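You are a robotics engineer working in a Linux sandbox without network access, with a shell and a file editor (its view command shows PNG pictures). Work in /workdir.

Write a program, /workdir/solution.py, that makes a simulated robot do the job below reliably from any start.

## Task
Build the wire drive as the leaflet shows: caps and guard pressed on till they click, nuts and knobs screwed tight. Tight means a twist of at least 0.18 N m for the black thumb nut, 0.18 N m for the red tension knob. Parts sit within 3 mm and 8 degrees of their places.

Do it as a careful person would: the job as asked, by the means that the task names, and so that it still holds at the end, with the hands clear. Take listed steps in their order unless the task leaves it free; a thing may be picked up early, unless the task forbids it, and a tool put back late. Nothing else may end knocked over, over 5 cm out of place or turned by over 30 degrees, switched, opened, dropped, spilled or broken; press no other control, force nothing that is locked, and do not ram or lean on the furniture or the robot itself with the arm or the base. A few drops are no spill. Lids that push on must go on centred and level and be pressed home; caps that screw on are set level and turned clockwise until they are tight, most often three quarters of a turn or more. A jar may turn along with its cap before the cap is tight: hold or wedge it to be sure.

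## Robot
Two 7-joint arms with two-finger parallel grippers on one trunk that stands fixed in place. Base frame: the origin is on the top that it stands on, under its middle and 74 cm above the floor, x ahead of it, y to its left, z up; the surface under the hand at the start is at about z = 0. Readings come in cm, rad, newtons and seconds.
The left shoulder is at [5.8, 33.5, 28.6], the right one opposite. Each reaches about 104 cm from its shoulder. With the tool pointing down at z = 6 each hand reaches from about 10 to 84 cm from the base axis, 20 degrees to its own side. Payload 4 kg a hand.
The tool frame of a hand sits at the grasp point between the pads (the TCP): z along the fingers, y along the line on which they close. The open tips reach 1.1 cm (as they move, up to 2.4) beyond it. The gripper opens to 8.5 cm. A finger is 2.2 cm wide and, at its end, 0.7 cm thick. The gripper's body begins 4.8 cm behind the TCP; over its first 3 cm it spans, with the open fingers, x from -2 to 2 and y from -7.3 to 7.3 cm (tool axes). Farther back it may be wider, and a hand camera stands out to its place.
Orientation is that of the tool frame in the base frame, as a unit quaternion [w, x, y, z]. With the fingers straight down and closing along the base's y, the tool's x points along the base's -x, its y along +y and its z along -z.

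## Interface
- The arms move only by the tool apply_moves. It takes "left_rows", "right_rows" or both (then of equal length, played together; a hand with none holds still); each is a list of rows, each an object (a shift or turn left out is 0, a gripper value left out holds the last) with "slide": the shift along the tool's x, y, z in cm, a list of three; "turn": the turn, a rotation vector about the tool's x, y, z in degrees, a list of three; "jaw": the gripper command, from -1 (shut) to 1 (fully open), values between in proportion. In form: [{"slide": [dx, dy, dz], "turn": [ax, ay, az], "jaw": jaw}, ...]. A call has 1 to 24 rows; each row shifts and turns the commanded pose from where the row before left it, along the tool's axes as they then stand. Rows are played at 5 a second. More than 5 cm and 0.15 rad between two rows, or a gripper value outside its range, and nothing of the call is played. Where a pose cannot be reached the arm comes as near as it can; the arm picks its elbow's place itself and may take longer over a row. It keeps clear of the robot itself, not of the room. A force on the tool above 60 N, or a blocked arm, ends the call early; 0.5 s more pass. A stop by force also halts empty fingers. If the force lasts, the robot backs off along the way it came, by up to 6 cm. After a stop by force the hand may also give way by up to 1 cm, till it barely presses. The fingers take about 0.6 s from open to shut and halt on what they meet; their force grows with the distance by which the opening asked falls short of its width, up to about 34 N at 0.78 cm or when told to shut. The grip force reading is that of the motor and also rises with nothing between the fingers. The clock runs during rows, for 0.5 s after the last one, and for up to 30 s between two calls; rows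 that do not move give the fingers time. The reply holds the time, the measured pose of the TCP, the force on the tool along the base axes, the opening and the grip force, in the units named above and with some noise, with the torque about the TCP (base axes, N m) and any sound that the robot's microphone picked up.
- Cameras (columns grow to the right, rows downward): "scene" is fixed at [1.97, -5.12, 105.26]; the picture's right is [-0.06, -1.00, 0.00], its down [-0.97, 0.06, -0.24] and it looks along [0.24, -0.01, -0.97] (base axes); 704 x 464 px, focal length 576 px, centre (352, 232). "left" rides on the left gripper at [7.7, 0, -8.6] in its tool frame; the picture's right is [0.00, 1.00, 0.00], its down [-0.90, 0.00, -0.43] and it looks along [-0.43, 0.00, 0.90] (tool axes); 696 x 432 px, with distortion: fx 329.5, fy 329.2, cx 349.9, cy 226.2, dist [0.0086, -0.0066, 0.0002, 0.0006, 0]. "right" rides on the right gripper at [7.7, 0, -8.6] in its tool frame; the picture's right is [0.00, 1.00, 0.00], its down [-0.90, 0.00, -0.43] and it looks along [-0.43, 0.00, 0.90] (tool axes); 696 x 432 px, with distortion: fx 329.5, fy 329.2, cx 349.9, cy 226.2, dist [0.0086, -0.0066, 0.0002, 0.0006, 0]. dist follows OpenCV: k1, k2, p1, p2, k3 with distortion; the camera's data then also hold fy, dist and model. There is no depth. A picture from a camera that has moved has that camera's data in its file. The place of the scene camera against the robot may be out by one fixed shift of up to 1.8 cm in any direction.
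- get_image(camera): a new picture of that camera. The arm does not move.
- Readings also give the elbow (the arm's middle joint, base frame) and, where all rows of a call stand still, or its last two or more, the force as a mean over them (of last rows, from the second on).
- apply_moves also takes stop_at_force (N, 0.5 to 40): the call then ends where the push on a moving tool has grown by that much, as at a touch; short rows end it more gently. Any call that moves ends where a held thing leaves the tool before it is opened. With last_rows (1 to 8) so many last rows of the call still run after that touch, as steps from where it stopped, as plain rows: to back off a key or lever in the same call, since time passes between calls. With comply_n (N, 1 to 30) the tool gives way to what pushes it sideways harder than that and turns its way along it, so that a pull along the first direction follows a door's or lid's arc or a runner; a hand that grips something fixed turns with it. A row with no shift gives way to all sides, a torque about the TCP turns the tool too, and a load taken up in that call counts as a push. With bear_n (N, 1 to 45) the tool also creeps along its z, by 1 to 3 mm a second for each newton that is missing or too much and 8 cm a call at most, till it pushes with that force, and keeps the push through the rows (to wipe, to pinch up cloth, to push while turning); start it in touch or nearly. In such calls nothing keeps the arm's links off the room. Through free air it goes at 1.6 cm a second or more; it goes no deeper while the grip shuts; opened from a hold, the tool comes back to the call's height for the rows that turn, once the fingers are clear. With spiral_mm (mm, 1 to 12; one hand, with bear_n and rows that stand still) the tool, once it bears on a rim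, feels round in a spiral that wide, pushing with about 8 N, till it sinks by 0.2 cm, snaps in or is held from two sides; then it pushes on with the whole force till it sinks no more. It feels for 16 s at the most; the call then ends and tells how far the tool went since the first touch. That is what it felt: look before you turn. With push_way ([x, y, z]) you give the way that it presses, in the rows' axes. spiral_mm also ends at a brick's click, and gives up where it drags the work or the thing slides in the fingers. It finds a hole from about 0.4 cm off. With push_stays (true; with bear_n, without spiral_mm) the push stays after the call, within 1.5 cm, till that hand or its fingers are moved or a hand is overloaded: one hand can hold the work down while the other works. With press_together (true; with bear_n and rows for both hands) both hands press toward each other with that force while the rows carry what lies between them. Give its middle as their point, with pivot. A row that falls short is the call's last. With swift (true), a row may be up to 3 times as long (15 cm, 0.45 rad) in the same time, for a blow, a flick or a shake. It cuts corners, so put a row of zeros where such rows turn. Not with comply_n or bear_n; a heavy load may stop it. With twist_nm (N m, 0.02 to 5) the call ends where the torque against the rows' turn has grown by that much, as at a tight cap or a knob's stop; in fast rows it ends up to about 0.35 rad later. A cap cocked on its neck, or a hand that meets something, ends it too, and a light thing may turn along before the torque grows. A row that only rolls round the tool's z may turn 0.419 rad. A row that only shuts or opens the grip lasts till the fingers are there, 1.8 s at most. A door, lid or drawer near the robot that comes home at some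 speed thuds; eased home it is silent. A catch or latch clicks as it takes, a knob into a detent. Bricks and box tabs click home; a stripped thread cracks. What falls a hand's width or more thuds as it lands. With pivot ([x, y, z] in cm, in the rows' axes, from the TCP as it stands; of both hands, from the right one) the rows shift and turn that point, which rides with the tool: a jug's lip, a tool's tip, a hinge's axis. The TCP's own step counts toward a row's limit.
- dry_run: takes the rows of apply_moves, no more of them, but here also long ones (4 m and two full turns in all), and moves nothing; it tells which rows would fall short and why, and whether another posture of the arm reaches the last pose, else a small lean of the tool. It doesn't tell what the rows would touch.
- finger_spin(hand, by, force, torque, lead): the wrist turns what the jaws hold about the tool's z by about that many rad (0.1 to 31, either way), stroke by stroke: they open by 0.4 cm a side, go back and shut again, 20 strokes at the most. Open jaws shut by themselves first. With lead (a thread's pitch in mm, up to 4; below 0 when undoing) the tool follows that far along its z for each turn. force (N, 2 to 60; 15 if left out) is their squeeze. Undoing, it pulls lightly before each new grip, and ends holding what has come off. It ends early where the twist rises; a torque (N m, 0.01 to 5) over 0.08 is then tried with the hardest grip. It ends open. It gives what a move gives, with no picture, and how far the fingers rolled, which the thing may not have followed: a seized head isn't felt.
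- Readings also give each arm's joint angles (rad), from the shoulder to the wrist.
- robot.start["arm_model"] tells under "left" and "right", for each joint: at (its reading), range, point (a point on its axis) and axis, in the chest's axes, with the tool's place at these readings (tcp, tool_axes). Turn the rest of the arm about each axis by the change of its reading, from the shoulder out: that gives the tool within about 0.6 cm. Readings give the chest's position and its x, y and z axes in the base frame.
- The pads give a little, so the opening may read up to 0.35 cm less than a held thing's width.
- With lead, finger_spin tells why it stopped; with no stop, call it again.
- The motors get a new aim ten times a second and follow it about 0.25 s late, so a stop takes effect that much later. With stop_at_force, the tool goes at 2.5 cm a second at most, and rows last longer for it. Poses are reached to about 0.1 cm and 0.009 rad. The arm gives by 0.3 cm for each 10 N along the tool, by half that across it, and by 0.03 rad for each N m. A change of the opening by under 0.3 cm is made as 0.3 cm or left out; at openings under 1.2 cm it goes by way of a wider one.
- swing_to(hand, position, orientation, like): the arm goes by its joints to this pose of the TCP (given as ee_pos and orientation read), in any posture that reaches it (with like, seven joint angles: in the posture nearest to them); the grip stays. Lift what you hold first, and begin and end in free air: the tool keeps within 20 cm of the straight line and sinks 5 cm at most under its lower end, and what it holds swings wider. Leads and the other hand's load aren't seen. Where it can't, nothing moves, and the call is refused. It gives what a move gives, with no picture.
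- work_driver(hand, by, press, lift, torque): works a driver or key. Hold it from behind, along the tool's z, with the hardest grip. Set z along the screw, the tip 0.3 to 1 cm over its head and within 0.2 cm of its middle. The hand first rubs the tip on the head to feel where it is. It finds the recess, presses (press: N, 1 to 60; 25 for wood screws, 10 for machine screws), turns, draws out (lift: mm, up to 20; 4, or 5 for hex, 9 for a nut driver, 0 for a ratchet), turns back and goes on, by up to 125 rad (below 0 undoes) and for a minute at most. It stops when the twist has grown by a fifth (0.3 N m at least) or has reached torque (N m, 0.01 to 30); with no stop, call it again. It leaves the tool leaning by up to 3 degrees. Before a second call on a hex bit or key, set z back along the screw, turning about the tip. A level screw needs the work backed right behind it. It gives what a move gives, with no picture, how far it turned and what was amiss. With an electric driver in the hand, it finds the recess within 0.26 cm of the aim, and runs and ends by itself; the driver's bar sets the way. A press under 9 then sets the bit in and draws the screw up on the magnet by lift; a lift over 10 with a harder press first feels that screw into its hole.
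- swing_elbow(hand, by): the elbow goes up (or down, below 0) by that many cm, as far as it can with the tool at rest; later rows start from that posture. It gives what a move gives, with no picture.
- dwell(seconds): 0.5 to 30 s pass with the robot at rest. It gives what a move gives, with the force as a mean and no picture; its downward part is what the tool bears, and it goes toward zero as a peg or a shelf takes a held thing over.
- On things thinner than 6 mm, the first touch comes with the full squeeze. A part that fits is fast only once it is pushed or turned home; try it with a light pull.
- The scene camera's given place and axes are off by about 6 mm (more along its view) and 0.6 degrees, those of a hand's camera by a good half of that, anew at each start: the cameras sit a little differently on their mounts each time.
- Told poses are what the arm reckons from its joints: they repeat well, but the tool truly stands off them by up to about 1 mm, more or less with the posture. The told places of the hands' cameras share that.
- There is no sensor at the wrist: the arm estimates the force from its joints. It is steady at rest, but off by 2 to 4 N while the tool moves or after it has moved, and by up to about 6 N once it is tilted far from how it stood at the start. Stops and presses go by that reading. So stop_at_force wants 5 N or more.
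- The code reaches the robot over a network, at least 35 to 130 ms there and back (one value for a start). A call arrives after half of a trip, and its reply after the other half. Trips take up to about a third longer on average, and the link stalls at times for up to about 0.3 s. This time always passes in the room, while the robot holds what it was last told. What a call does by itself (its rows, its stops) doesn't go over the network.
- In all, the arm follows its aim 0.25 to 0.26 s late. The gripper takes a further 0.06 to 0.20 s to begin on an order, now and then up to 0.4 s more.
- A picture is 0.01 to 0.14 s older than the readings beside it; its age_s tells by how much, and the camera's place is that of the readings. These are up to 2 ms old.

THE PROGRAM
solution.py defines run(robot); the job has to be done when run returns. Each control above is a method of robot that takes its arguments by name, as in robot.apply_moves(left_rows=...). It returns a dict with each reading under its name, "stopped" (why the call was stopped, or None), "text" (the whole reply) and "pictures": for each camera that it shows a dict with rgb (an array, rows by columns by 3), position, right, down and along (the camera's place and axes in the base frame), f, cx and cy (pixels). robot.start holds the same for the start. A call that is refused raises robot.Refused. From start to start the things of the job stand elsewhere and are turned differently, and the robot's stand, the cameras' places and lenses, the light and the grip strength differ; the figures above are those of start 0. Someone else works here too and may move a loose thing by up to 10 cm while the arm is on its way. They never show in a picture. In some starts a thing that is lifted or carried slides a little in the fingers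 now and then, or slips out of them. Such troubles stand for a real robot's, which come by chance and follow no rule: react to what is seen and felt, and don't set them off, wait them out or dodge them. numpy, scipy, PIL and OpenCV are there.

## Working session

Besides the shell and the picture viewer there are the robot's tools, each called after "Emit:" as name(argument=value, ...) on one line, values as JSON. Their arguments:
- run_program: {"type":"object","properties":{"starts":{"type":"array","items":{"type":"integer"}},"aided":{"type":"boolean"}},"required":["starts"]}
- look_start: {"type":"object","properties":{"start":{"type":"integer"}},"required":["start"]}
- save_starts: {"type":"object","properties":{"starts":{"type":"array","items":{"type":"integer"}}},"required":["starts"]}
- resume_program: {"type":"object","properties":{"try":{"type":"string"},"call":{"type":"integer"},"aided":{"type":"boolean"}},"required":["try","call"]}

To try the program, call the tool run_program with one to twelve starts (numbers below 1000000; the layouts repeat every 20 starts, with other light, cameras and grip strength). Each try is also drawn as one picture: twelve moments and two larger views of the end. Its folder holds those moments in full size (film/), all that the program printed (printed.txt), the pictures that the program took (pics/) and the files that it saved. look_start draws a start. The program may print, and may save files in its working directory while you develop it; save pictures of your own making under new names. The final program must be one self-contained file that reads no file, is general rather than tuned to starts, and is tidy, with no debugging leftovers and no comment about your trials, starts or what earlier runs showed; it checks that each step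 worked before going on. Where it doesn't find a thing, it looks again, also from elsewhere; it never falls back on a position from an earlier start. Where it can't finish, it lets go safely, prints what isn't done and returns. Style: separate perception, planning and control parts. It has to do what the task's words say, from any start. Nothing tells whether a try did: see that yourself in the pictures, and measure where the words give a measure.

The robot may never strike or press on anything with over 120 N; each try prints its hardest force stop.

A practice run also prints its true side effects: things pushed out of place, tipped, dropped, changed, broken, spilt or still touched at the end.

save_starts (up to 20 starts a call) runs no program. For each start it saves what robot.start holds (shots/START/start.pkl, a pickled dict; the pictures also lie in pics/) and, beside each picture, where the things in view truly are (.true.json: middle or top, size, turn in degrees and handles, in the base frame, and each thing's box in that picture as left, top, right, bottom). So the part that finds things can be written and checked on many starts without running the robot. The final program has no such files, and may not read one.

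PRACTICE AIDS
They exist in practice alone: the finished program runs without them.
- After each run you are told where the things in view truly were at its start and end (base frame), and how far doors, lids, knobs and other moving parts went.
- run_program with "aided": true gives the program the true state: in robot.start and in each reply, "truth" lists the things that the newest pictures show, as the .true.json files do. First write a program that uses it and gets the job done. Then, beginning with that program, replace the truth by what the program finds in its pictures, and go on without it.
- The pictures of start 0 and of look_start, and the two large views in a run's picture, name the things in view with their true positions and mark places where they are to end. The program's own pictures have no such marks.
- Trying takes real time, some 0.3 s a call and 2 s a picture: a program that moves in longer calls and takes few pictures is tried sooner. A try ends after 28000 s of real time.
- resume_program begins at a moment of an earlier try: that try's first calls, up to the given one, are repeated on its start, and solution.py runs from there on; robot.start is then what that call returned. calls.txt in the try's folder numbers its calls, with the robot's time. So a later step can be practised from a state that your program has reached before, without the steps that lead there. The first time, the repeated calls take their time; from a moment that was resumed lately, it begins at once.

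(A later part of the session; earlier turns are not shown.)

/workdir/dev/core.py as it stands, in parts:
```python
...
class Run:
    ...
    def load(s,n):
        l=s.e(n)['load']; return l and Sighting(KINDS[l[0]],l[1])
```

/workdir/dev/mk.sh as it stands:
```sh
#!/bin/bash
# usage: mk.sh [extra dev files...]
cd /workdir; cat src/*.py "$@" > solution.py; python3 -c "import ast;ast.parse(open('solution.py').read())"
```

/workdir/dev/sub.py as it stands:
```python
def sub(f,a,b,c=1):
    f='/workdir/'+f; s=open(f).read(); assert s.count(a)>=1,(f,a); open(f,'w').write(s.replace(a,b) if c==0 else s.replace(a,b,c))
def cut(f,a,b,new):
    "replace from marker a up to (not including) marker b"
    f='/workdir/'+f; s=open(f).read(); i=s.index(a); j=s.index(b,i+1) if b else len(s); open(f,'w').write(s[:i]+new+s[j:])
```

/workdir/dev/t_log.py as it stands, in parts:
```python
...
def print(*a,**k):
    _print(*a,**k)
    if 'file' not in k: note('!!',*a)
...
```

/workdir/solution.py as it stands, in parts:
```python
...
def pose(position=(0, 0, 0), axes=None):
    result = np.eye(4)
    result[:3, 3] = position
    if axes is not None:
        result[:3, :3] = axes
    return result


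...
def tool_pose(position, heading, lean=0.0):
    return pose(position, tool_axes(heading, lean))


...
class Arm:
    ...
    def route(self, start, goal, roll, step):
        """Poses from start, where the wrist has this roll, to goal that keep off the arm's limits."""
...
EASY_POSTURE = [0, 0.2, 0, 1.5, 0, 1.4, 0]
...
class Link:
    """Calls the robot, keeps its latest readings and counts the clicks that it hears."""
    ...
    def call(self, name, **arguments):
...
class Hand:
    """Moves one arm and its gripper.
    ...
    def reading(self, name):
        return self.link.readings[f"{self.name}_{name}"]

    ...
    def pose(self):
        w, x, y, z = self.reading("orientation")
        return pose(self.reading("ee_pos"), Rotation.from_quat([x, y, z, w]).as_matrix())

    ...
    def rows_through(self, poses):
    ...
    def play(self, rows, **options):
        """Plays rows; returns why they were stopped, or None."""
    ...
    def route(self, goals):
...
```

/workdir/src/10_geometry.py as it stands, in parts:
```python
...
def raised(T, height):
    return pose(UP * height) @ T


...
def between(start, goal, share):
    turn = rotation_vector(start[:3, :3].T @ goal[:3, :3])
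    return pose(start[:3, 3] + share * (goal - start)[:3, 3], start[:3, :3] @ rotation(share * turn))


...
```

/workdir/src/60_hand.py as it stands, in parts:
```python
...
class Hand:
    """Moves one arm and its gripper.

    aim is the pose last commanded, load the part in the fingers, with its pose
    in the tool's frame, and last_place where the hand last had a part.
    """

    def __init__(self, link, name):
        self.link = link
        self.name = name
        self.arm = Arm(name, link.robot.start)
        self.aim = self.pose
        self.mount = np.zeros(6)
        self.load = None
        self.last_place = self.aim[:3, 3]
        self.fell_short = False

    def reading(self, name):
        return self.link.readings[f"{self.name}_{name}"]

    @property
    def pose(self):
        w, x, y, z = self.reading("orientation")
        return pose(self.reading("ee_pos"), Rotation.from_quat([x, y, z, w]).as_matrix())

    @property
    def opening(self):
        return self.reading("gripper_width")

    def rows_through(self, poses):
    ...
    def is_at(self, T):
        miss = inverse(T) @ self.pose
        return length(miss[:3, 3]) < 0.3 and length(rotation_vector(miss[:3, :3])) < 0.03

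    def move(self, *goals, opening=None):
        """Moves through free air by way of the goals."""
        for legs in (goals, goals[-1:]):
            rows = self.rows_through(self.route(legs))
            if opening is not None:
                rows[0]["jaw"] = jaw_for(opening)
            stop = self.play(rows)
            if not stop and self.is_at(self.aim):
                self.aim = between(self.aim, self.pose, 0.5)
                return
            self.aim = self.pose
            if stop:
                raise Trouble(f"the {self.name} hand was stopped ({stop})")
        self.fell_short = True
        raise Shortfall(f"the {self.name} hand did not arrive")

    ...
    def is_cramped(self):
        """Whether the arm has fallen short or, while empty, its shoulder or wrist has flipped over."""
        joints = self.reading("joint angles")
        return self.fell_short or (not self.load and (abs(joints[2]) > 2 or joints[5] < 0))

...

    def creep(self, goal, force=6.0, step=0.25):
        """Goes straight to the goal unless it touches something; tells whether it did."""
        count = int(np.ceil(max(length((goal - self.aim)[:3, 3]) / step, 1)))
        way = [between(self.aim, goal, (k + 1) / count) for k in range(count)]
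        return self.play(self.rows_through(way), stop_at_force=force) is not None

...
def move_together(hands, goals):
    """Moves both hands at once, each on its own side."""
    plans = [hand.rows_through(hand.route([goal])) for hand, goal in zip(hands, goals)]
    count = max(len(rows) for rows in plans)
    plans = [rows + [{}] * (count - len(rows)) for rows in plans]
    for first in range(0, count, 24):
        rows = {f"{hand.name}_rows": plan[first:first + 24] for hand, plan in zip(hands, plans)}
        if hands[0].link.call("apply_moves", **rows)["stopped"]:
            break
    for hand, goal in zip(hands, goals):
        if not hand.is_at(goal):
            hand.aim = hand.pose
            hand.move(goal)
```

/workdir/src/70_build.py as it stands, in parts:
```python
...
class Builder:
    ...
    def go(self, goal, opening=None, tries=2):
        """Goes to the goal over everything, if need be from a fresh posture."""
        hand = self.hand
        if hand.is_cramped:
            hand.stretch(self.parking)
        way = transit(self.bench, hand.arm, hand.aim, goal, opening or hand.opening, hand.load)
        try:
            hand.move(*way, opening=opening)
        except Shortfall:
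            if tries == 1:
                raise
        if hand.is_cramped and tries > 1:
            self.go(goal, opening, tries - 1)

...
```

```bash
cd /workdir; cat dev/t_log.py; cat dev/tr.sh; cat dev/f.sh; sed -n 1,70p runs/027_start51/trace.txt | cut -c1-200
```

```text
# ---- dev trace
import pickle,time,os
KINDS=list(dict.fromkeys(seat.kind for seat in SEATS))
np.set_printoptions(precision=2,suppress=True,linewidth=200)
_T=open('trace.txt','w'); _N=[0]; _B=[None]; _PICS=[]; _t0=time.process_time()
def note(*a): print(*a,file=_T,flush=True)
_print=print
def print(*a,**k):
    _print(*a,**k)
    if 'file' not in k: note('!!',*a)
_call=Link.call
def _logged(self,name,**k):
    _N[0]+=1; b=_B[0]
    r=_call(self,name,**k)
    h=next((h for h in b.hands if h.name==(k.get('hand') or k.get('camera')) or h.name+'_rows' in k),b.hand)
    t=r['text']; extra=' '.join(l for l in t.split('\n') if l.startswith(('heard','stopped','fingers rolled')) or 'out of reach' in l)
    extra=extra.replace('the force on the tool changed by as much as was asked','FORCE').split('; the commanded pose')[0][:200]
    opts={a:v for a,v in k.items() if not a.endswith('rows') and a not in('hand','camera')}
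    note(' #%d %.0fs %s %s'%(_N[0],r['clock'],name[:5],h.name[0]),len(k.get(h.name+'_rows',[])) or '',opts or '',h.pose[:3,3],'h%.0f w%.2f'%(np.degrees(heading_of(h.pose)),h.opening),'F',h.reading('contact_force'),'J%.1f,%.1f,%.1f'%tuple(h.reading('joint angles')[k] for k in (2,5,6)),extra)
    return r
Link.call=_logged
_TR=[None]
def _pic(self,camera):
    _N[0]+=1; b=_B[0]; B=b.bench; h=next(h for h in b.hands if h.name==camera)
    r=self.robot.get_image(camera=camera); _TR[0]=r.get('truth'); note(' #%d picture'%_N[0],camera)
    _PICS.append(dict(n=_N[0],hand=h.name,pose=h.pose,opening=h.opening,mount=h.mount,housing=B.housing,fitted=len(B.fitted),load=h.load and (KINDS.index(h.load.kind),h.load.pose),
        loose=[(KINDS.index(p.kind),p.pose,p.score) for p in B.loose],truth=r.get('truth'),bare=np.packbits(B.map.bare),paper=np.packbits(B.map.paper)))
    pickle.dump(_PICS,open('pics.pkl','wb'))
    return r['pictures'][camera]
Link.picture=_pic
_init=Builder.__init__
def _i(self,robot): _B[0]=self; _init(self,robot); pickle.dump({k:v for k,v in robot.start.items() if k!='pictures'},open('start.pkl','wb'))
Builder.__init__=_i
def _wrap(owner,name,after=None,before=None):
    f=owner[name] if isinstance(owner,dict) else getattr(owner,name)
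    def g(*a,**k):
        s=before and before(*a,**k)
        r=f(*a,**k)
        if after: after(r,s,*a,**k)
        return r
    owner.__setitem__(name,g) if isinstance(owner,dict) else setattr(owner,name,g)
def _truth(kind,point):
    tr=_TR[0] or []
    tr=tr.get('things',[]) if isinstance(tr,dict) else tr
    c=[t for t in tr if t['name']==kind.name and 'centre' in t]
    if not c: return ''
    t=min(c,key=lambda t:length(np.array(t['centre'])-point)); return 'TRUE-d %s tilt %s'%(np.array(t['centre'])-point,t.get('tilt'))
def _d(p): return '%s%s %s %.2f'%(p.kind.name,'*%.0f'%np.degrees(tilt_of(p.pose)) if tilt_of(p.pose)>.1 else '',p.middle,p.score)
G=globals()
_build=Builder.build
def _bld(self):
    try: _build(self)
    except Exception as e:
        if not isinstance(e,Trouble):
            import traceback; note(traceback.format_exc())
        raise
Builder.build=_bld
_wrap(Builder,'install',before=lambda s,seat:note('== %d %s cpu %.0f'%(SEATS.index(seat),seat.kind.name,time.process_time()-_t0)))
for _n in ('recover','put_down','press','screw','insert'): _wrap(Builder,_n,before=(lambda n:lambda *a:note('-',n))(_n))
_wrap(G,'find_fallen',lambda r,s,*a:note('  fallen',_d(r),'askew' if r.is_askew else 'plain',carry(inverse(_B[0].bench.housing),r.middle),_truth(r.kind,r.middle)))
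_wrap(G,'examine',lambda r,s,p,*a:note('  seen',_d(r),r.middle-p.middle,_truth(r.kind,r.middle)))
_wrap(G,'refine_held',lambda r,s,l,v,tool:note('  held',r.middle-l.middle,np.degrees(rotation_vector(r.pose[:3,:3]@l.pose[:3,:3].T)),'%.2f'%r.score,_truth(r.kind,carry(tool,r.middle))))
_wrap(Builder,'sight_housing',lambda r,s,b,*a:note('  housing',(b.bench.housing-s)[:3,3],'%.2f'%np.degrees(wrapped(yaw_of(b.bench.housing)-yaw_of(s)))),lambda b,*a:b.bench.housing)
_wrap(G,'find_on_seat',lambda r,s,seat,v,H,o:note('  onseat',(inverse(seat.pose_on(H))@r.pose)[:3,3],'tilt %.1f'%np.degrees(tilt_of(r.pose)),'%.2f'%r.score,_truth(r.kind,r.middle)))
_wrap(G,'next_grip',lambda r,s,*a:note('  grip',r and (_d(r[0]),r[1].arm.name,'direct' if r[1].target is None else 'shift','open %.1f'%r[1].opening,'lean %.0f'%np.degrees(np.arctan2(r[1].tool[2,0],-r[1].tool[2,2])))))
def _rev(r,s,B,*a):
    gone=[p for p in s if p not in B.loose]; new=[p for p in B.loose if p not in s]
    if gone or new: note('  revise gone:',[_d(p) for p in gone],'new:',[_d(p) for p in new],'missing',[k.name for k in B.missing(*a[1:])])
_wrap(Bench,'revise',_rev,lambda B,*a:list(B.loose))
def _cr(r,s,h,*a,**k):
    b=_B[0]
    if h.load and b.bench.housing is not None: note('    part at',carry(inverse(b.bench.housing)@h.pose,h.load.pose[:3,3]))
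_wrap(Hand,'creep',_cr); _wrap(Hand,'feel_for_hole',_cr)
#!/bin/bash
# tr.sh run [before] [after] [max]: context round troubles
grep -m${4:-3} -B${2:-9} -A${3:-6} '^!! [a-z]' runs/$1/trace.txt | grep -v " picture " | sed "s/{'stop_at_force': \([0-9]*\)}/s\1/; s/stopped in row/row/; s/ (\(left\|right\) hand)//; s/apply //; s/{'by.*1.0}//; s/{'bear_n.*3}/SPIRAL/; s/TRUE-d/T/" | cut -c1-${W:-170}
f () 
{ 
    sed -n "/^== $2 /,/^== $(($2+1)) /p" runs/$1/trace.txt | sed "s/{'stop_at_force': \([0-9]*\)}/s\1/; s/stopped in row/row/; s/ (\(left\|right\) hand)//; s/apply //; s/{'by.*1.0}//; s/{'bear_n.*3}/SPIRAL/; s/TRUE-d/T/" | cut -c1-${W:-150} | head -$3
}
 #1 5s apply l 24  [26.72 30.03 33.98] h-7 w8.52 F [1.6, 1.1, -0.5] J-0.8,1.7,0.9 
 #2 6s apply l 1  [25.93 30.   34.09] h0 w8.52 F [1.1, 1.5, 0.5] J-0.8,1.7,0.8 
 #3 picture left
 #4 picture right
 #5 8s apply l 7  [50.03 22.02 34.01] h0 w8.52 F [-0.1, 0.4, -0.1] J-1.5,1.8,0.5 
 #6 picture left
 #7 picture right
 #8 10s apply l 5  [43.96 42.03 34.04] h-0 w8.52 F [0.0, -0.9, -1.6] J-1.0,1.2,1.2 
 #9 picture left
 #10 picture right
 #11 12s apply l 5  [43.99 46.1  34.03] h0 w8.52 F [-0.5, -0.1, 0.0] J-1.6,1.6,1.0 
 #12 picture left
 #13 picture right
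 #14 19s apply l 15  [29.6   2.93 17.07] h31 w8.52 F [0.4, 1.6, 0.2] J-1.3,1.7,-0.3 
 #15 picture left
 #16 22s apply l 13  [30.14  5.46 26.  ] h-49 w8.52 F [-1.2, -0.8, -0.8] J-1.4,1.6,0.9 
 #17 picture left
 #18 26s apply l 13  [32.62  5.58 16.98] h-129 w8.52 F [0.4, 0.3, 0.7] J-1.9,1.1,2.2 
 #19 picture left
 #20 30s apply l 20  [43.91 46.07 34.01] h0 w8.52 F [1.1, -0.4, -0.4] J-1.4,1.7,1.1 
 #21 34s apply r 16  [29.52  4.8  17.16] h-24 w8.52 F [1.0, -0.5, -0.5] J0.0,1.0,-1.4 
 #22 picture right
 #23 37s apply r 13  [30.33  2.26 26.06] h56 w8.52 F [0.8, 0.7, 1.3] J-0.3,1.2,-0.1 
 #24 picture right
 #25 40s apply r 13  [32.81  2.52 17.04] h135 w8.52 F [-0.9, 0.4, 1.1] J-0.6,1.0,1.1 
 #26 picture right
  revise gone: [] new: ['pressure arm [20.28  3.06  1.52] 0.93', 'white wire guide [16.3  31.91  2.  ] 0.90', 'large gear [45.07 26.49  0.56] 0.87', 'small gear [33.92 18.15  0.56] 0.84', 'blue wire g
== 0 blue wire guide cpu 13
  grip ('blue wire guide [47.   19.82  2.  ] 0.82', 'left', 'direct', 'open 3.2', 'lean 0')
 #27 54s apply r 21  [ 43.97 -45.98  33.98] h0 w8.52 F [-1.6, 0.4, 1.0] J0.1,1.4,0.4 
 #28 58s apply l 11  [47.06 19.89 11.9 ] h11 w3.24 F [1.0, 1.3, -1.5] J-1.5,1.5,0.6 
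 #29 picture left
  seen blue wire guide [47.09 19.84  2.  ] 0.97 [0.09 0.01 0.  ] TRUE-d [-0.09 -0.04 -0.  ] tilt 0
 #30 61s apply l 13 {'stop_at_force': 8} [47.03 19.87  5.46] h9 w3.24 F [0.3, 0.7, 0.8] J-1.6,1.4,0.6 
 #31 62s apply l 1  [47.03 19.86  5.45] h9 w1.61 F [0.3, 0.8, 0.8] J-1.6,1.4,0.6 
drops from 9
- insert
 #32 66s apply l 18  [32.92 11.54 13.9 ] h-90 w1.61 F [0.1, 0.8, 0.0] J-1.6,1.2,1.9 
 #33 picture left
  held [-0.03  0.   -0.  ] [-0. -0. -0.] 1.00 TRUE-d [-0.12 -0.11  0.05] tilt 0
  housing [ 0.    0.03 -0.02] 0.04
 #34 67s apply l 2  [32.99 11.6  10.26] h-90 w1.61 F [0.0, -0.9, 1.8] J-1.7,1.1,2.0 
 #35 70s apply l 8 {'stop_at_force': 6} [33.   11.61  9.01] h-90 w1.61 F [-0.3, 0.9, 1.9] J-1.7,1.1,2.0 stopped in row 8 (left hand): FORCE
    part at [-7.53  1.32 -0.83]
 #36 71s apply l 1  [33.   11.61  9.01] h-90 w2.09 F [-0.3, 0.6, 1.3] J-1.7,1.1,2.0 
 #37 72s apply l 2  [32.97 11.52 14.04] h-90 w2.09 F [1.4, 0.2, -1.1] J-1.6,1.2,1.9 
 #38 picture left
  housing [-0.   -0.   -0.01] 0.01
  onseat [0.01 0.01 0.05] tilt 0.8 0.83 TRUE-d [-0.09 -0.01 -0.03] tilt 0
== 1 white wire guide cpu 14
  grip ('white wire guide [16.3  31.91  2.  ] 0.90', 'left', 'shift', 'open 3.2', 'lean -35')
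 #39 75s apply l 11  [19.84 28.84 13.03] h-41 w3.19 F [0.9, 0.8, 1.0] J-1.5,1.4,1.4 
 #40 picture left
  seen white wire guide [16.43 31.91  2.  ] 0.98 [ 0.13 -0.01  0.  ] TRUE-d [-0.03 -0.01 -0.  ] tilt 0
 #41 80s apply l 19 {'stop_at_force': 8} [17.16 31.24  4.91] h-43 w3.19 F [2.0, 0.6, 2.1] J-1.7,1.2,1.6 
 #42 81s apply l 1  [17.16 31.24  4.92] h-43 w1.61 F [2.0, 0.5, 2.1] J-1.7,1.2,1.6 
- put_down
 #43 85s apply l 24  [28.57 42.03 10.5 ] h65 w1.61 F [-1.1, -0.9, -0.3] J-1.6,1.9,0.8 left hand out of reach, approached as far as the arm can: row 19 (row 19: joint 1 at its end (1 is at the shoulder
 #44 86s apply l 4  [28.82 41.84 10.48] h66 w1.61 F [-1.7, -0.2, -0.4] J-1.6,1.9,0.8 left hand out of reach, approached as far as the arm can: row 1 (row 1: joint 1 at its end (1 is at the shoulder); 
 #45 87s apply l 9  [28.95 41.9  10.5 ] h66 w1.61 F [-1.1, -0.8, -1.0] J-1.6,1.9,0.8 left hand out of reach, approached as far as the arm can: row 1 (row 1: joint 1 at its end (1 is at the shoulder); 
 #46 89s apply l 5  [28.92 41.84 34.03] h67 w1.61 F [-0.1, -1.6, -1.8] J-1.7,2.0,0.2 
!! swing_to was refused: it found no way there; nothing moved
 #48 90s apply l 13  [30.41 43.27 28.65] h81 w1.61 F [-0.3, -0.2, -0.4] J-1.5,2.1,0.3 left hand out of reach, approached as far as the arm can: row 4 (row 4: joint 1, 6 at its end (1 is at the shoulde
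 #49 91s apply l 8  [30.49 43.27 28.37] h82 w1.61 F [-0.9, -2.0, -0.3] J-1.5,2.0,0.3 left hand out of reach, approached as far as the arm can: row 1 (row 1: joint 1, 6 at its end (1 is at the shoulder
!! white wire guide: the left hand did not arrive
- recover
- put_down
 #50 92s apply l 2  [30.51 43.21 34.01] h82 w1.61 F [-0.4, -1.1, -2.8] J-1.6,2.0,0.0 
!! swing_to was refused: it found no way there; nothing moved
 #52 93s apply l 12  [30.97 43.66 31.56] h87 w1.61 F [0.1, -1.9, -0.5] J-1.5,2.0,0.1 left hand out of reach, approached as far as the arm can: row 3 (row 3: joint 1, 6 at its end (1 is at the shoulder
```

```bash
cd /workdir; head -5 runs/027_start51/calls.txt | cut -c1-300; for r in runs/027_start*; do python3 - $r <<'E'
import sys,re,numpy as np
t=open(sys.argv[1]+'/trace.txt').read()
out=[]
for a in 'lr':
    v=np.array([[float(x) for x in m] for m in re.findall(r' (?:apply|finge|swing) %s .* J(-?[\d.]+),(-?[\d.]+),(-?[\d.]+)'%a,t)])
    out.append('%s j3 pct %s'%(a,np.percentile(v[:,0],[0,10,50,90,100])))
print(sys.argv[1][-2:],*out,'swings',t.count(' swing '),'refused',t.count('was refused'),'oor',t.count('out of reach'))
E
done; python3 - <<'E'
import pickle,numpy as np
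np.set_printoptions(precision=2,suppress=True,linewidth=200)
s=pickle.load(open('/workdir/runs/027_start51/start.pkl','rb'))
for a in ('left','right'):
    m=s['arm_model'][a]
    for k in m: print(a,k,np.array(m[k]).tolist())
print(s['chest position'])
E
```

```text
1 5.4 s apply_moves
2 6.1 s apply_moves
3 6.2 s get_image
4 6.3 s get_image
5 8.4 s apply_moves
48 l j3 pct [-0.7  0.3  0.8  2.3  2.6] r j3 pct [-0.7 -0.3  0.3  1.1  2.4] swings 3 refused 0 oor 3
49 l j3 pct [-2.7 -1.7  0.3  1.1  1.7] r j3 pct [-1.5 -0.9 -0.3  0.2  1.1] swings 1 refused 0 oor 0
50 l j3 pct [-0.7  -0.1   0.9   2.09  2.6 ] r j3 pct [-0.8 -0.3  0.2  1.1  1.5] swings 1 refused 2 oor 5
51 l j3 pct [-1.9 -1.6 -1.6 -1.5 -0.8] r j3 pct [-0.6  -0.51 -0.15  0.07  0.1 ] swings 0 refused 17 oor 37
52 l j3 pct [-1.7 -0.4  0.2  0.9  2.5] r j3 pct [-0.7 -0.3  0.2  0.8  1.3] swings 1 refused 0 oor 0
53 l j3 pct [-1.1 -0.9 -0.7 -0.4  0. ] r j3 pct [-1.6 -1.2 -0.6 -0.1  0.1] swings 0 refused 0 oor 0
54 l j3 pct [-2.4 -1.5 -0.4  1.1  2.6] r j3 pct [-0.2  -0.05  0.45  1.3   1.4 ] swings 1 refused 0 oor 0
55 l j3 pct [-1.2 -0.2  0.2  0.9  1.9] r j3 pct [-1.3 -0.9 -0.3  0.8  1.6] swings 0 refused 0 oor 0
56 l j3 pct [-1.1 -0.8 -0.4  0.3  1.8] r j3 pct [-0.8 -0.5 -0.1  0.5  0.9] swings 1 refused 0 oor 2
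57 l j3 pct [-1.   -0.8  -0.7  -0.13  0.3 ] r j3 pct [-2.1  -0.6  -0.1   0.65  2.1 ] swings 3 refused 0 oor 0
58 l j3 pct [-1.  -0.7 -0.1  0.6  1.3] r j3 pct [-1.4 -0.5  0.4  1.1  2.4] swings 2 refused 0 oor 0
59 l j3 pct [-1.1  -0.5   0.05  0.71  1.2 ] r j3 pct [-0.3  -0.21  0.15  0.44  0.5 ] swings 0 refused 0 oor 0
left at [-0.89623, 0.57578, -1.52734, 1.57184, 0.57491, 1.54444, 2.50385]
left range [[-3.05433, 3.05433], [-2.19911, 2.19911], [-3.05433, 3.05433], [0.03491, 2.53073], [-3.05433, 3.05433], [-2.04204, 2.04204], [-3.05433, 3.05433]]
left point [[6.0, 33.0, -12.83], [5.58, 33.34, 0.0], [12.24, 42.68, 17.65], [19.08, 51.19, 35.64], [35.49, 38.33, 35.48], [43.99, 32.01, 35.22], [44.0, 31.97, 18.47]]
left axis [[0.0, 0.0, -1.0], [-0.781, 0.6245, 0.0], [0.34, 0.4252, 0.8388], [0.4894, 0.6816, -0.5439], [0.8027, -0.5959, -0.0246], [0.5961, 0.8029, -0.0003], [0.0012, -0.0013, -1.0]]
left slides [False, False, False, False, False, False, False]
left tcp [44.01, 31.95, 4.27]
left tool_axes [[-1.0, 0.0009, -0.0012], [0.0009, 1.0, -0.0013], [0.0012, -0.0013, -1.0]]
right at [0.57055, 0.27576, -0.20368, 1.52943, 0.05917, 1.34059, 2.36248]
right range [[-3.05433, 3.05433], [-2.19911, 2.19911], [-3.05433, 3.05433], [0.03491, 2.53073], [-3.05433, 3.05433], [-2.04204, 2.04204], [-3.05433, 3.05433]]
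right point [[6.0, -33.0, -12.83], [6.29, -33.45, 0.0], [11.46, -30.9, 20.25], [15.83, -27.34, 40.53], [29.83, -12.61, 35.84], [37.16, -5.35, 33.44], [37.19, -5.35, 16.69]]
right axis [[0.0, 0.0, 1.0], [-0.54, 0.8416, 0.0], [-0.2292, -0.147, -0.9622], [-0.6927, 0.7191, 0.0551], [-0.6927, -0.6847, 0.2266], [-0.7034, 0.7108, -0.0025], [-0.0028, 0.0007, 1.0]]
right slides [False, False, False, False, False, False, False]
right tcp [37.23, -5.36, 2.49]
right tool_axes [[-1.0, -0.001, -0.0028], [-0.001, 1.0, -0.0007], [0.0028, -0.0007, -1.0]]
[0.0, -0.0, 28.58]
```

```bash
cd /workdir; grep -B4 -A4 "was refused" runs/027_start50/trace.txt | cut -c1-260; grep -h -B1 " swing " runs/027_start*/trace.txt | grep -v "^--" | sed "s/{'position.*}//" | cut -c1-120
```

```text
- insert
 #352 663s apply l 20  [35.9   4.87 11.76] h-33 w3.67 F [-0.3, -0.4, -2.0] J1.6,1.4,-1.2 left hand out of reach, approached as far as the arm can: row 16 (row 16: joint 1 at its end (1 is at the shoulder); short by 1.3 cm and 0.017 rad)
 #353 663s apply l 4  [35.91  4.9  11.74] h-33 w3.67 F [-0.2, -0.7, -1.6] J1.6,1.4,-1.2 left hand out of reach, approached as far as the arm can: row 1 (row 1: joint 1 at its end (1 is at the shoulder); short by 2.2 cm and 0.035 rad)
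 #354 665s apply l 5  [35.82  4.9  34.  ] h-33 w3.67 F [-0.3, -1.5, -3.1] J1.4,1.7,-0.9 
!! swing_to was refused: it found no way there; nothing moved
 #356 667s apply l 12  [34.58  2.64 27.08] h-35 w3.67 F [-0.6, 1.0, -2.4] J1.6,1.5,-0.9 left hand out of reach, approached as far as the arm can: row 5 (row 5: joint 1 at its end (1 is at the shoulder); short by 2.4 cm and 0.017 rad)
 #357 667s apply l 7  [34.57  2.54 26.88] h-35 w3.67 F [-1.3, -0.6, -2.9] J1.6,1.5,-0.9 left hand out of reach, approached as far as the arm can: row 1 (row 1: joint 1 at its end (1 is at the shoulder); short by 2.2 cm and 0.017 rad)
!! grooved feed roll: the left hand did not arrive
- recover
- put_down
 #358 668s apply l 2  [34.64  2.53 34.1 ] h-35 w3.67 F [-1.4, -1.5, -1.7] J1.5,1.6,-0.9 
!! swing_to was refused: it found no way there; nothing moved
 #360 673s apply l 20  [55.87 24.23  7.82] h95 w3.67 F [-0.7, -1.0, -2.1] J2.4,1.0,-2.3 
 #361 picture left
  held [-0.1   0.03  0.  ] [-0. -0.  0.] 0.88 TRUE-d [-0.1   0.12  0.09] tilt 0
 #362 674s apply l 2  [55.89 24.23  4.78] h95 w3.67 F [-0.8, -1.9, -3.6] J2.4,0.9,-2.4 
 #205 395s apply l 5  [21.64 12.68 33.97] h-179 w5.36 F [-1.4, -0.2, 0.3] J1.0,1.7,1.3 
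 #206 403s swing l   [43.98 46.05 33.97] h-0 w5.36 F [-0.9, -1.0, 0.0] J0.1,1.4,0.3 
 #400 741s apply r 3  [33.88 -6.   34.06] h-102 w8.52 F [-1.0, 0.1, -1.7] J1.8,1.5,-2.9 
 #401 751s swing r   [ 44.01 -46.    33.98] h0 w8.52 F [0.1, -1.2, 0.5] J0.0,1.4,0.3 
 #592 1183s apply r 1  [ 44.05 -46.    34.07] h-0 w2.56 F [-0.5, -0.3, -0.4] J2.4,1.4,0.2 
 #593 1190s swing r   [ 43.99 -46.01  33.99] h0 w2.56 F [0.1, -0.1, -0.3] J0.1,1.4,0.3 
 #64 130s apply l 5  [26.77 23.75 33.97] h-165 w4.75 F [0.7, 2.0, 2.3] J-2.6,1.5,2.6 
 #65 137s swing l   [44.03 45.98 33.99] h0 w4.75 F [0.3, -0.1, 1.2] J0.0,1.4,0.3 
 #366 681s apply l 6  [55.88 24.33 34.07] h95 w5.19 F [0.4, -1.3, -0.6] J2.2,1.6,-2.1 
 #367 690s swing l   [44.06 46.03 33.98] h0 w5.19 F [0.8, 0.2, -1.2] J0.0,1.4,0.3 
 #354 703s apply l 5  [30.91 59.69 34.06] h45 w4.12 F [-0.3, -1.1, 0.8] J2.4,1.4,-0.0 
 #355 710s swing l   [44.02 46.   33.99] h0 w4.12 F [1.3, 0.0, -0.1] J0.0,1.4,0.3 
 #224 401s apply l 1  [43.95 46.03 34.  ] h0 w5.25 F [-1.1, -0.1, -1.2] J2.4,1.4,0.2 
 #225 408s swing l   [44.   46.   33.99] h0 w5.25 F [-1.1, -1.3, -1.2] J0.0,1.4,0.3 
 #16 24s apply l 3  [27.35  4.92 34.03] h19 w8.51 F [1.1, 1.3, 1.2] J1.4,1.6,-1.9 
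 #17 33s swing l   [44.   45.96 33.98] h0 w8.51 F [2.3, 0.2, 1.7] J0.1,1.4,0.3 
 #26 44s apply r 4  [ 32.2  -17.71  34.01] h114 w8.51 F [0.0, 0.5, 0.4] J-1.9,1.4,1.6 
 #27 50s swing r   [ 44.   -46.    33.95] h-0 w8.51 F [-0.8, -0.3, 0.5] J0.0,1.4,0.3 
 #238 554s apply r 3  [ 33.33 -10.99  33.95] h-44 w8.51 F [-0.3, 1.9, -1.9] J1.9,1.4,-1.6 
 #239 562s swing r   [ 44.   -46.    33.97] h-0 w8.51 F [0.6, 1.0, -0.8] J0.1,1.4,0.3 
 #334 781s apply r 4  [ 32.6  -17.33  34.08] h-128 w8.51 F [-2.0, 0.5, -1.5] J2.1,1.8,-1.8 
 #335 788s swing r   [ 43.99 -45.92  33.99] h-0 w8.51 F [-1.2, -1.2, 2.1] J0.0,1.4,0.3 
 #121 214s apply r 1  [ 44.   -46.03  33.95] h-0 w2.08 F [0.5, -3.3, -0.2] J2.4,1.4,0.2 
 #122 221s swing r   [ 44.02 -46.04  34.03] h0 w2.08 F [0.7, -2.0, 1.5] J0.0,1.4,0.3 
 #436 837s apply r 6  [ 50.36 -51.81  33.95] h-30 w3.28 F [-0.4, -1.5, 2.0] J2.0,1.6,-0.5 
 #437 844s swing r   [ 43.98 -45.98  33.99] h-0 w3.28 F [-1.6, 0.9, 0.6] J0.0,1.4,0.3 
```

```bash
cd /workdir; cat > dev/t_swing.py <<'E'

def run(robot):
    np.set_printoptions(precision=2,suppress=True,linewidth=200)
    link=Link(robot); h=Hand(link,'left')
    def show(tag): print(tag,h.pose[:3,3],np.array(h.reading('joint angles')))
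    def swing(goal,like):
        x,y,z,w=Rotation.from_matrix(goal[:3,:3]).as_quat()
        try:
            link.call('swing_to',hand='left',position=goal[:3,3].tolist(),orientation=[w,x,y,z],**({'like':like} if like else {}))
            h.aim=h.pose; show('swung'); return True
        except Trouble as t: print(t); return False
    show('start')
    P=tool_pose((44,46,34),0)
    for goal in (tool_pose((36,38,34),0.6),tool_pose((42,30,34),0),tool_pose((42,15,34),0)):
        h.play(h.rows_through(h.route([goal]))); h.aim=h.pose; show('moved')
        if swing(P,EASY_POSTURE): break
E
dev/mk.sh dev/t_swing.py; tail -3 solution.py
```

```text
    for goal in (tool_pose((36,38,34),0.6),tool_pose((42,30,34),0),tool_pose((42,15,34),0)):
        h.play(h.rows_through(h.route([goal]))); h.aim=h.pose; show('moved')
        if swing(P,EASY_POSTURE): break
```

Emit:
resume_program(try="027_start51", call=46)

```text
start 51: the program ran to its end; ended at 96 s after 2 calls; force stops 0; side effects: drive centre is still touched; picture: runs/029_start51/film.png
truly, at the start (base frame, cm): small gear middle [33.8, 18.2, 0.6], turned -97.0 degrees; blue wire guide middle [47.0, 19.8, 2.0], turned -170.0 degrees; green wire guide middle [37.1, 34.3, 2.0], turned -99.0 degrees; grooved feed roll middle [27.4, 27.3, 0.6], turned 119.0 degrees; pressure arm middle [20.2, 3.1, 1.6], turned 151.0 degrees; pressure roll middle [32.6, -37.3, 0.6], turned -170.0 degrees; large gear middle [45.0, 26.4, 0.6], turned 25.0 degrees; grooved feed roll middle [30.9, 33.8, 0.6], turned 15.0 degrees; pressure arm middle [41.1, -11.7, 1.6], turned 67.0 degrees; pressure roll middle [27.9, -12.8, 0.6], turned -148.0 degrees; gear guard middle [26.1, -24.2, 0.7], turned -38.0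 degrees; black thumb nut middle [43.0, 36.7, 1.5], turned -137.0 degrees; axle cap middle [48.3, -18.0, 0.6], turned 45.0 degrees; red tension knob middle [17.6, -3.6, 1.1], turned -19.0 degrees; black thumb nut middle [54.0, 34.0, 1.5], turned -82.0 degrees; axle cap middle [21.6, -14.4, 0.6], turned 80.0 degrees
truly, at the end (base frame, cm): small gear middle [33.8, 18.2, 0.6], turned -97.0 degrees; blue wire guide middle [32.9, 11.5, 5.6], turned 90.0 degrees; white wire guide middle [44.8, 45.9, 31.0], turned 1.0 degrees; green wire guide middle [37.1, 34.3, 2.0], turned -99.0 degrees; large gear middle [13.9, 10.9, 0.6], turned -62.0 degrees; grooved feed roll middle [27.4, 27.3, 0.6], turned 119.0 degrees; pressure arm middle [20.2, 3.1, 1.6], turned 151.0 degrees; pressure roll middle [32.6, -37.3, 0.6], turned -170.0 degrees; large gear middle [45.0, 26.4, 0.6], turned 25.0 degrees; grooved feed roll middle [30.9, 33.8, 0.6], turned 15.0 degrees; pressure arm middle [41.1, -11.7, 1.6], turned 67.0 degrees; pressure roll middle [27.9, -12.8, 0.6], turned -148.0 degrees; gear guard middle [26.1, -24.2, 0.7], turned -38.0 degrees; black thumb nut middle [43.0, 36.7, 1.5], turned -137.0 degrees; axle cap middle [48.3, -18.0, 0.6], turned 45.0 degrees; red tension knob middle [17.6, -3.6, 1.1], turned -19.0 degrees
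start [28.92 41.86 34.02] [-2.96 -0.57 -1.65  1.66 -0.45  2.04  0.22]
moved [36.01 37.96 34.  ] [-2.06 -0.48 -1.26  1.74 -0.46  1.55  0.24]
swung [43.98 46.   33.98] [-0.33  0.22  0.01  1.5  -0.    1.42  0.33]
```

```bash
cd /workdir; cat > /tmp/e.py <<'E'
exec(open('/workdir/dev/sub.py').read())
f='src/60_hand.py'
cut(f,'    @property\n    def is_cramped','    def creep','''    def is_cramped(self, limit):
        """Whether the arm has fallen short or, while empty, has twisted its upper arm or its wrist."""
        joints = self.reading("joint angles")
        return self.fell_short or (not self.load and (abs(joints[2]) > limit or joints[5] < 0))

    def stretch(self, goal):
        """Rises, and swings by the joints to the goal, into an easy posture.

        No swing starts with a joint at its end, so the hand may first have to go back.
        """
        def high(T):
            return raised(T, max(goal[2, 3] - T[2, 3], 0))

        x, y, z, w = Rotation.from_matrix(goal[:3, :3]).as_quat()
        self.fell_short = False
        self.play(self.rows_through([high(self.aim)]))
        for retreat in (self.last_stop, goal):
            try:
                self.link.call("swing_to", hand=self.name, position=goal[:3, 3].tolist(),
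                               orientation=[w, x, y, z], like=EASY_POSTURE)
                break
            except Trouble:
                self.aim = self.pose
                self.play(self.rows_through(self.route([high(retreat)])))
        self.aim = self.last_stop = self.pose

''')
sub(f,'''                self.aim = between(self.aim, self.pose, 0.5)
''','''                self.aim = self.last_stop = between(self.aim, self.pose, 0.5)
''')
sub(f,'''        self.aim = self.pose
        self.mount''','''        self.aim = self.last_stop = self.pose
        self.mount''')
sub(f,'''    aim is the pose last commanded, load the part in the fingers, with its pose
    in the tool's frame, and last_place where the hand last had a part.''','''    aim is the pose last commanded and last_stop the goal last reached. load is the
    part in the fingers, with its pose in the tool's frame, and last_place where
    the hand last had a part.''')
cut(f,'    for hand, goal in zip(hands, goals):\n        if not hand.is_at(goal)',None,'''    for hand, goal in zip(hands, goals):
        if not hand.is_at(goal):
            hand.aim = hand.pose
            hand.stretch(goal)
''')
f='src/70_build.py'
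sub(f,'        if hand.is_cramped:\n','        if hand.is_cramped(1.1):\n')
sub(f,'        if hand.is_cramped and tries > 1:','        if hand.is_cramped(1.8) and tries > 1:')
E
python3 /tmp/e.py; tail -18 src/60_hand.py; . dev/f.sh; for s in 48 49; do echo "#### $s"; grep -n "^!!\|DROP\|^== " runs/027_start$s/trace.txt | tail -22 | cut -c1-170; done
```

```text
def jaw_for(opening):
    return float(np.clip(2 * opening / FULL_OPENING - 1, -1, 1))


def move_together(hands, goals):
    """Moves both hands at once, each on its own side."""
    plans = [hand.rows_through(hand.route([goal])) for hand, goal in zip(hands, goals)]
    count = max(len(rows) for rows in plans)
    plans = [rows + [{}] * (count - len(rows)) for rows in plans]
    for first in range(0, count, 24):
        rows = {f"{hand.name}_rows": plan[first:first + 24] for hand, plan in zip(hands, plans)}
        if hands[0].link.call("apply_moves", **rows)["stopped"]:
            break
    for hand, goal in zip(hands, goals):
        if not hand.is_at(goal):
            hand.aim = hand.pose
            hand.stretch(goal)
#### 48
433:DROP pressure roll [3.51 2.74 7.56]
434:!! pressure roll: let go for practice
463:== 11 pressure roll cpu 52
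487:DROP pressure roll [3.56 3.04 7.38]
488:!! pressure roll: let go for practice
517:== 12 gear guard cpu 54
541:DROP gear guard [ 2.2  -1.34  7.74]
542:!! gear guard: let go for practice
646:== 13 axle cap cpu 76
655:DROP axle cap [-1.42  4.25  7.15]
656:!! axle cap: let go for practice
742:== 14 axle cap cpu 106
755:!! axle cap: there is no way to take the part
770:!! axle cap: there is no way to take the part
789:!! axle cap: there is no way to take the part
799:DROP axle cap [3.41 6.69 7.52]
800:!! axle cap: let go for practice
891:!! axle cap: the part was not found
978:!! axle cap: the part was not found
1066:!! axle cap: the part was not found
1153:!! axle cap: the part was not found
1154:!! Not finished, because the axle cap could not be fitted. Still to fit: axle cap, black thumb nut, black thumb nut, red tension knob, red tension knob.
#### 49
251:== 9 grooved feed roll cpu 25
271:== 10 pressure roll cpu 26
292:== 11 pressure roll cpu 27
301:DROP pressure roll [ 5.31  4.64 11.4 ]
302:!! pressure roll: let go for practice
346:== 12 gear guard cpu 30
370:DROP gear guard [3.8  0.29 7.58]
371:!! gear guard: let go for practice
491:!! gear guard: there is no way to take the part
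537:== 13 axle cap cpu 135
546:DROP axle cap [-3.7   3.19  7.43]
547:!! axle cap: let go for practice
664:== 14 axle cap cpu 192
705:!! axle cap: there is no way to take the part
738:!! axle cap: there is no way to take the part
771:!! axle cap: there is no way to take the part
804:!! axle cap: there is no way to take the part
838:!! axle cap: there is no way to take the part
873:!! axle cap: there is no way to take the part
908:!! axle cap: there is no way to take the part
941:!! axle cap: there is no way to take the part
942:!! Not finished, because the axle cap could not be fitted. Still to fit: axle cap, black thumb nut, black thumb nut, red tension knob, red tension knob.
```

```bash
cd /workdir; . dev/f.sh; W=190 f 027_start48 13 400 | grep -v "^ #" | head -50; W=190 f 027_start48 14 400 | grep -v "^ #" | head -50; cat dev/pv.py; cat dev/why.py; sed -n 1,80p dev/core.py
```

```text
== 13 axle cap cpu 76
  grip ('axle cap [ 47.98 -23.87   0.6 ] 0.78', 'right', 'direct', 'open 3.3', 'lean 0')
  seen axle cap [ 48.01 -23.9    0.6 ] 0.89 [ 0.03 -0.03  0.  ] T [-6.51  7.3  -0.  ] tilt 0
DROP axle cap [-1.42  4.25  7.15]
!! axle cap: let go for practice
- recover
  truth [([15.6, 9.9, -3.8], 0)]
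  housing [-0.01  0.01 -0.01] 0.02
  onseat [ 0.01  0.   -0.08] tilt 1.0 0.00 T [  6.76 -19.2   -6.78] tilt 0
  truth [([15.6, 9.9, -3.8], 0)]
  truth [([15.6, 9.9, -3.8], 0)]
  fallen axle cap*169 [48.01 -4.09  0.67] 0.77 askew [ 3.13 16.42 -3.74] T [ -6.51 -12.51  -0.07] tilt 0
  grip ('axle cap [ 41.6  -16.65   0.6 ] 0.59', 'right', 'direct', 'open 3.3', 'lean 0')
  seen axle cap [ 41.51 -16.61   0.6 ] 0.81 [-0.09  0.04  0.  ] T [-0.01  0.01 -0.  ] tilt 0
- insert
  held [ 0.    0.02 -0.  ] [-0. -0. -0.] 0.94 T [ 0.08 -0.   -0.04] tilt 0
  housing [-0.01 -0.03  0.  ] 0.02
    part at [-3.63  3.15  2.55]
  housing [-0.    0.01  0.02] -0.06
  onseat [-0.02 -0.    0.11] tilt 0.7 0.93 T [ 0.07 -0.01  0.01] tilt 0
- press
  housing [0.01 0.01 0.01] 0.02
  onseat [-0.01  0.   -0.04] tilt 0.6 0.86 T [ 0.05 -0.01  0.04] tilt 0
== 14 axle cap cpu 106
== 14 axle cap cpu 106
  grip None
  fallen axle cap*180 [48.02 -4.07  0.6 ] 0.91 plain [ 3.08 16.42 -3.84] T [-13.22   6.67   6.9 ] tilt 0
!! axle cap: there is no way to take the part
- recover
  grip None
  fallen axle cap [48.06 -4.09  0.6 ] 0.80 plain [ 3.09 16.46 -3.84] T [-13.26   6.69   6.9 ] tilt 0
!! axle cap: there is no way to take the part
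- recover
  grip ('axle cap [48.06 -4.09  0.6 ] 0.80', 'right', 'shift', 'open 2.7', 'lean 5')
  seen axle cap*180 [48.04 -4.07  0.6 ] 0.90 [-0.02  0.02  0.  ] T [-13.24   6.67   6.9 ] tilt 0
  grip None
  fallen axle cap [48.06 -4.08  0.6 ] 0.80 plain [ 3.09 16.47 -3.84] T [-13.26   6.68   6.9 ] tilt 0
!! axle cap: there is no way to take the part
- recover
  grip ('axle cap [48.06 -4.08  0.6 ] 0.80', 'right', 'direct', 'open 2.7', 'lean 0')
  seen axle cap [48.12 -4.15  0.6 ] 0.73 [ 0.06 -0.07  0.  ] T [-13.32   6.75   6.9 ] tilt 0
DROP axle cap [3.41 6.69 7.52]
!! axle cap: let go for practice
- recover
  truth [([-3.6, 3.2, 3.1], 0)]
  housing [-0.01  0.03 -0.01] 0.08
  onseat [ 0.01  0.   -0.07] tilt 1.0 0.00 T [0.06 7.19 0.08] tilt 0
  truth [([-3.6, 3.2, 3.1], 0)]
  truth [([-3.6, 3.2, 3.1], 0)]
  fallen axle cap*9 [38.73 -3.49  0.29] 0.45 askew [ 2.52  7.14 -4.14] T [-3.93  6.09  7.21] tilt 0
  truth [([-3.6, 3.2, 3.1], 0)]
  fallen axle cap [34.68  2.59  7.4 ] 0.00 askew [-3.56  3.1   2.97] T [0.12 0.01 0.1 ] tilt 0
  truth [([-3.6, 3.2, 3.1], 0)]
  revise gone: [] new: ['red tension knob*79 [ 32.17 -16.84   1.1 ] 0.70', 'red tension knob*79 [ 55.34 -23.01   1.1 ] 0.70', 'black thumb nut [41.82 13.24  1.5 ] 0.66', 'black thumb nut [24
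  truth [([-3.6, 3.2, 3.1], 0)]
!! axle cap: the part was not found
- recover
  truth [([-3.6, 3.2, 3.1], 0)]
  housing [-0.01 -0.01 -0.01] -0.02
  onseat [ 0.02  0.   -0.09] tilt 1.3 0.00 T [0.06 7.21 0.11] tilt 0
  truth [([-3.6, 3.2, 3.1], 0)]
  truth [([-3.6, 3.2, 3.1], 0)]
  fallen axle cap*90 [32.04  0.35  6.42] 0.20 askew [-1.34  0.47  2.01] T [2.76 2.25 1.08] tilt 0
  truth [([-3.6, 3.2, 3.1], 0)]
  fallen axle cap*18 [ 31.48 -17.35   2.7 ] 0.13 askew [16.37 -0.13 -1.72] T [ 3.32 19.95  4.8 ] tilt 0
  truth [([-3.6, 3.2, 3.1], 0)]
  revise gone: [] new: ['red tension knob*79 [ 32.13 -16.9    1.1 ] 0.72', 'red tension knob*79 [ 55.39 -22.99   1.1 ] 0.69', 'black thumb nut [41.78 13.23  1.5 ] 0.66', 'black thumb nut [24
  truth [([-3.6, 3.2, 3.1], 0)]
!! axle cap: the part was not found
- recover
  truth [([-3.6, 3.2, 3.1], 0)]
  housing [0.01 0.01 0.01] -0.00
  onseat [ 0.01  0.01 -0.1 ] tilt 1.1 0.00 T [0.05 7.18 0.11] tilt 0
  truth [([-3.6, 3.2, 3.1], 0)]
# pv.py run n n n ... : plain pictures as a sheet
exec(open('/workdir/dev/core.py').read())
R=Run(sys.argv[1]); ims=[]
for n in sys.argv[2:]:
    im=cv2.imread(R.files[R.idx[int(n)]]) if n!='s' else cv2.resize(cv2.imread(R.d+'/pics/000_scene.png'),(696,432))
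    cv2.putText(im,n,(5,20),0,.6,(0,0,255),2); ims.append(im)
sheet(ims,2)
def why(B,A,p):
    S=Shifts(B,A,p,np.inf); bodies=S.bodies; c=Counter()
    for arm,hold,axes,turn in moves_for(A,p,False,np.inf):
        key=arm.name[0]
        if not can_work_at(arm,pose(p.middle+2*UP,axes)): c[key+' reach']+=1; continue
        rest=p.pose[:3,:3]; r='no tool'
        for tool in tools_on(p,hold,axes):
            g=Grip(arm,hold.width,hold.width,tool,p.pose,p.kind.resting(0,0,rest))
            if min(bench_gap(T,hold.width) for T in (tool,g.place))<LEAST_GAP: r='bench' if r=='no tool' else r; continue
            if gap(tool,hold.width+.5,[p.body])<.1: r='self'; continue
            g.opening,room=roomy_opening(tool,hold.width,bodies)
            r='room' if room<.5 else 'reach2' if not can_work_at(arm,tool) else 'way' if not way_is_clear(tool,g.opening,bodies) else 'spot'
            break
        c[key+' '+r]+=1
    return dict(c)
import glob,pickle,json,sys,os
def _load(g):
    for f in sorted(glob.glob('/workdir/src/*.py')): exec(compile(open(f).read(),f,'exec'),g)
_load(globals()); KINDS=list(dict.fromkeys(seat.kind for seat in SEATS))
np.set_printoptions(precision=3,suppress=True,linewidth=170)
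def loadpic(f):
    p=json.load(open(f[:-4]+'.json')); p['rgb']=cv2.imread(f)[:,:,::-1]; return p
def overlay(view,items,centre=None,r=60,size=400,others=()):
    "items: (shape,T)"
    c=view.project(items[0][1][:3,3]+[0,0,.8]) if centre is None else view.project(centre)
    k=size/(2*r); M=np.array([[k,0,size/2-k*c[0]],[0,k,size/2-k*c[1]]])
    im=cv2.warpAffine(np.clip(view.image,0,255).astype(np.uint8)[:,:,::-1].copy(),M,(size,size),flags=cv2.INTER_CUBIC)
    for sh,T in items:
        e=Edges(view,sh,T,others)
        for p in e.place(T)[0] if len(e) else []:
            q=(p-c)*k+size/2; cv2.circle(im,(int(q[0]*8),int(q[1]*8)),8,(255,0,255),-1,cv2.LINE_AA,3)
    return im
def sheet(ims,n,f='/workdir/view/a.png'):
    ims=list(ims)
    while len(ims)%n: ims.append(ims[0]*0)
    cv2.imwrite(f,np.vstack([np.hstack(ims[i:i+n]) for i in range(0,len(ims),n)]))
def fit_params(views,make,x0,reaches=(5,3,2,1.5),sig=None,others=()):
    "make(x)->(shape,T); fits free shape parameters by moving the edge samples numerically"
    x=np.array(x0,float)+np.random.default_rng(0).uniform(.001,.004,len(x0)); sig=np.ones(len(x)) if sig is None else np.array(sig,float)
    def raw(v,x,ref):
        sh,T=make(x); eye=carry(inverse(T),v.eye); out=[]
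        for piece,rp in zip(sh,ref):
            for (p,w),(q,_) in zip(piece.edges(eye,.15),rp.edges(eye,.15)):
                if len(p)!=len(q): return None
                out.append(p)
        return carry(T,np.concatenate(out))
    for reach in reaches:
        sh,T=make(x); J=[];r=[];W=[]
        for v in views:
            e=Edges(v,sh,T,others)
            if not len(e): continue
            e.measure(T,reach); allp=raw(v,x,sh); P=carry(T,e.points)
            idx=np.linalg.norm(allp[None]-P[:,None],axis=2).argmin(1); j=[]
            for k in range(len(x)):
                for h in (1e-4,-1e-4):
                    y=x.copy(); y[k]+=h; q=raw(v,y,sh)
                    if q is not None and len(q)==len(allp): break
                j.append(((v.project(q[idx])-v.project(allp[idx]))*e.normals).sum(1)/h)
            J.append(np.array(j).T); r.append(e.misfit(T)); W.append(e.weights)
        J=np.vstack(J); r=np.concatenate(r); W=np.concatenate(W); d=np.zeros(len(x))
        for _ in range(10):
            w=W/(1+((r+J@d)/(.25*reach))**2)
            d=-np.linalg.solve(J.T@(J*w[:,None])+np.diag(1/sig**2),J.T@(w*r)+(x-x0)/sig**2)
        x=x+d
    return x,np.median(abs(r+J@d)[W>0])
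import types
class Run:
    "a logged run: views with their bench state"
    def __init__(s,d):
        s.d=d=sorted(glob.glob('/workdir/runs/'+d+'*'))[0]; s.log=pickle.load(open(d+'/pics.pkl','rb')); s.start=pickle.load(open(d+'/start.pkl','rb'))
        s.files=[f for f in sorted(glob.glob(d+'/pics/*.png'),key=lambda f:int(os.path.basename(f).split('_')[0])) if not os.path.basename(f).startswith('000')]
        s.idx={e['n']:i for i,e in enumerate(s.log)}; s.mounts={e['hand']:e['mount'] for e in s.log}
    def e(s,n): return s.log[s.idx[n]]
    def view(s,n):
        e=s.e(n); return View(loadpic(s.files[s.idx[n]]),s.mounts[e['hand']],[(gripper_shape(e['opening']),e['pose'])])
    def ns(s): return [e['n'] for e in s.log]
    def bench(s,n):
        e=s.e(n); B=Bench(s.start); B.housing=e['housing'] if e['housing'] is not None else next(x['housing'] for x in s.log if x['housing'] is not None)
        B.fitted=SEATS[:e['fitted']]; B.loose=[Sighting(KINDS[k],T,sc) for k,T,sc in e['loose']]
        sh=B.map.bare.shape; l=s.log[-1]
        cols=110 if len(l['bare'])*8>=140*110 else 95
        for nm in ('bare','paper'):
            getattr(B.map,nm)[:,:cols]=np.unpackbits(l[nm])[:140*cols].reshape(140,cols)>0
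        if cols==110: B.fixtures.append(B.map.wall())
        L=B.map.leaflet()
        if L is not None: B.fixtures.append((LEAFLET,L))
        return B
    def arms(s): return [Arm(n,s.start) for n in ('left','right')]
    def load(s,n):
        l=s.e(n)['load']; return l and Sighting(KINDS[l[0]],l[1])
```

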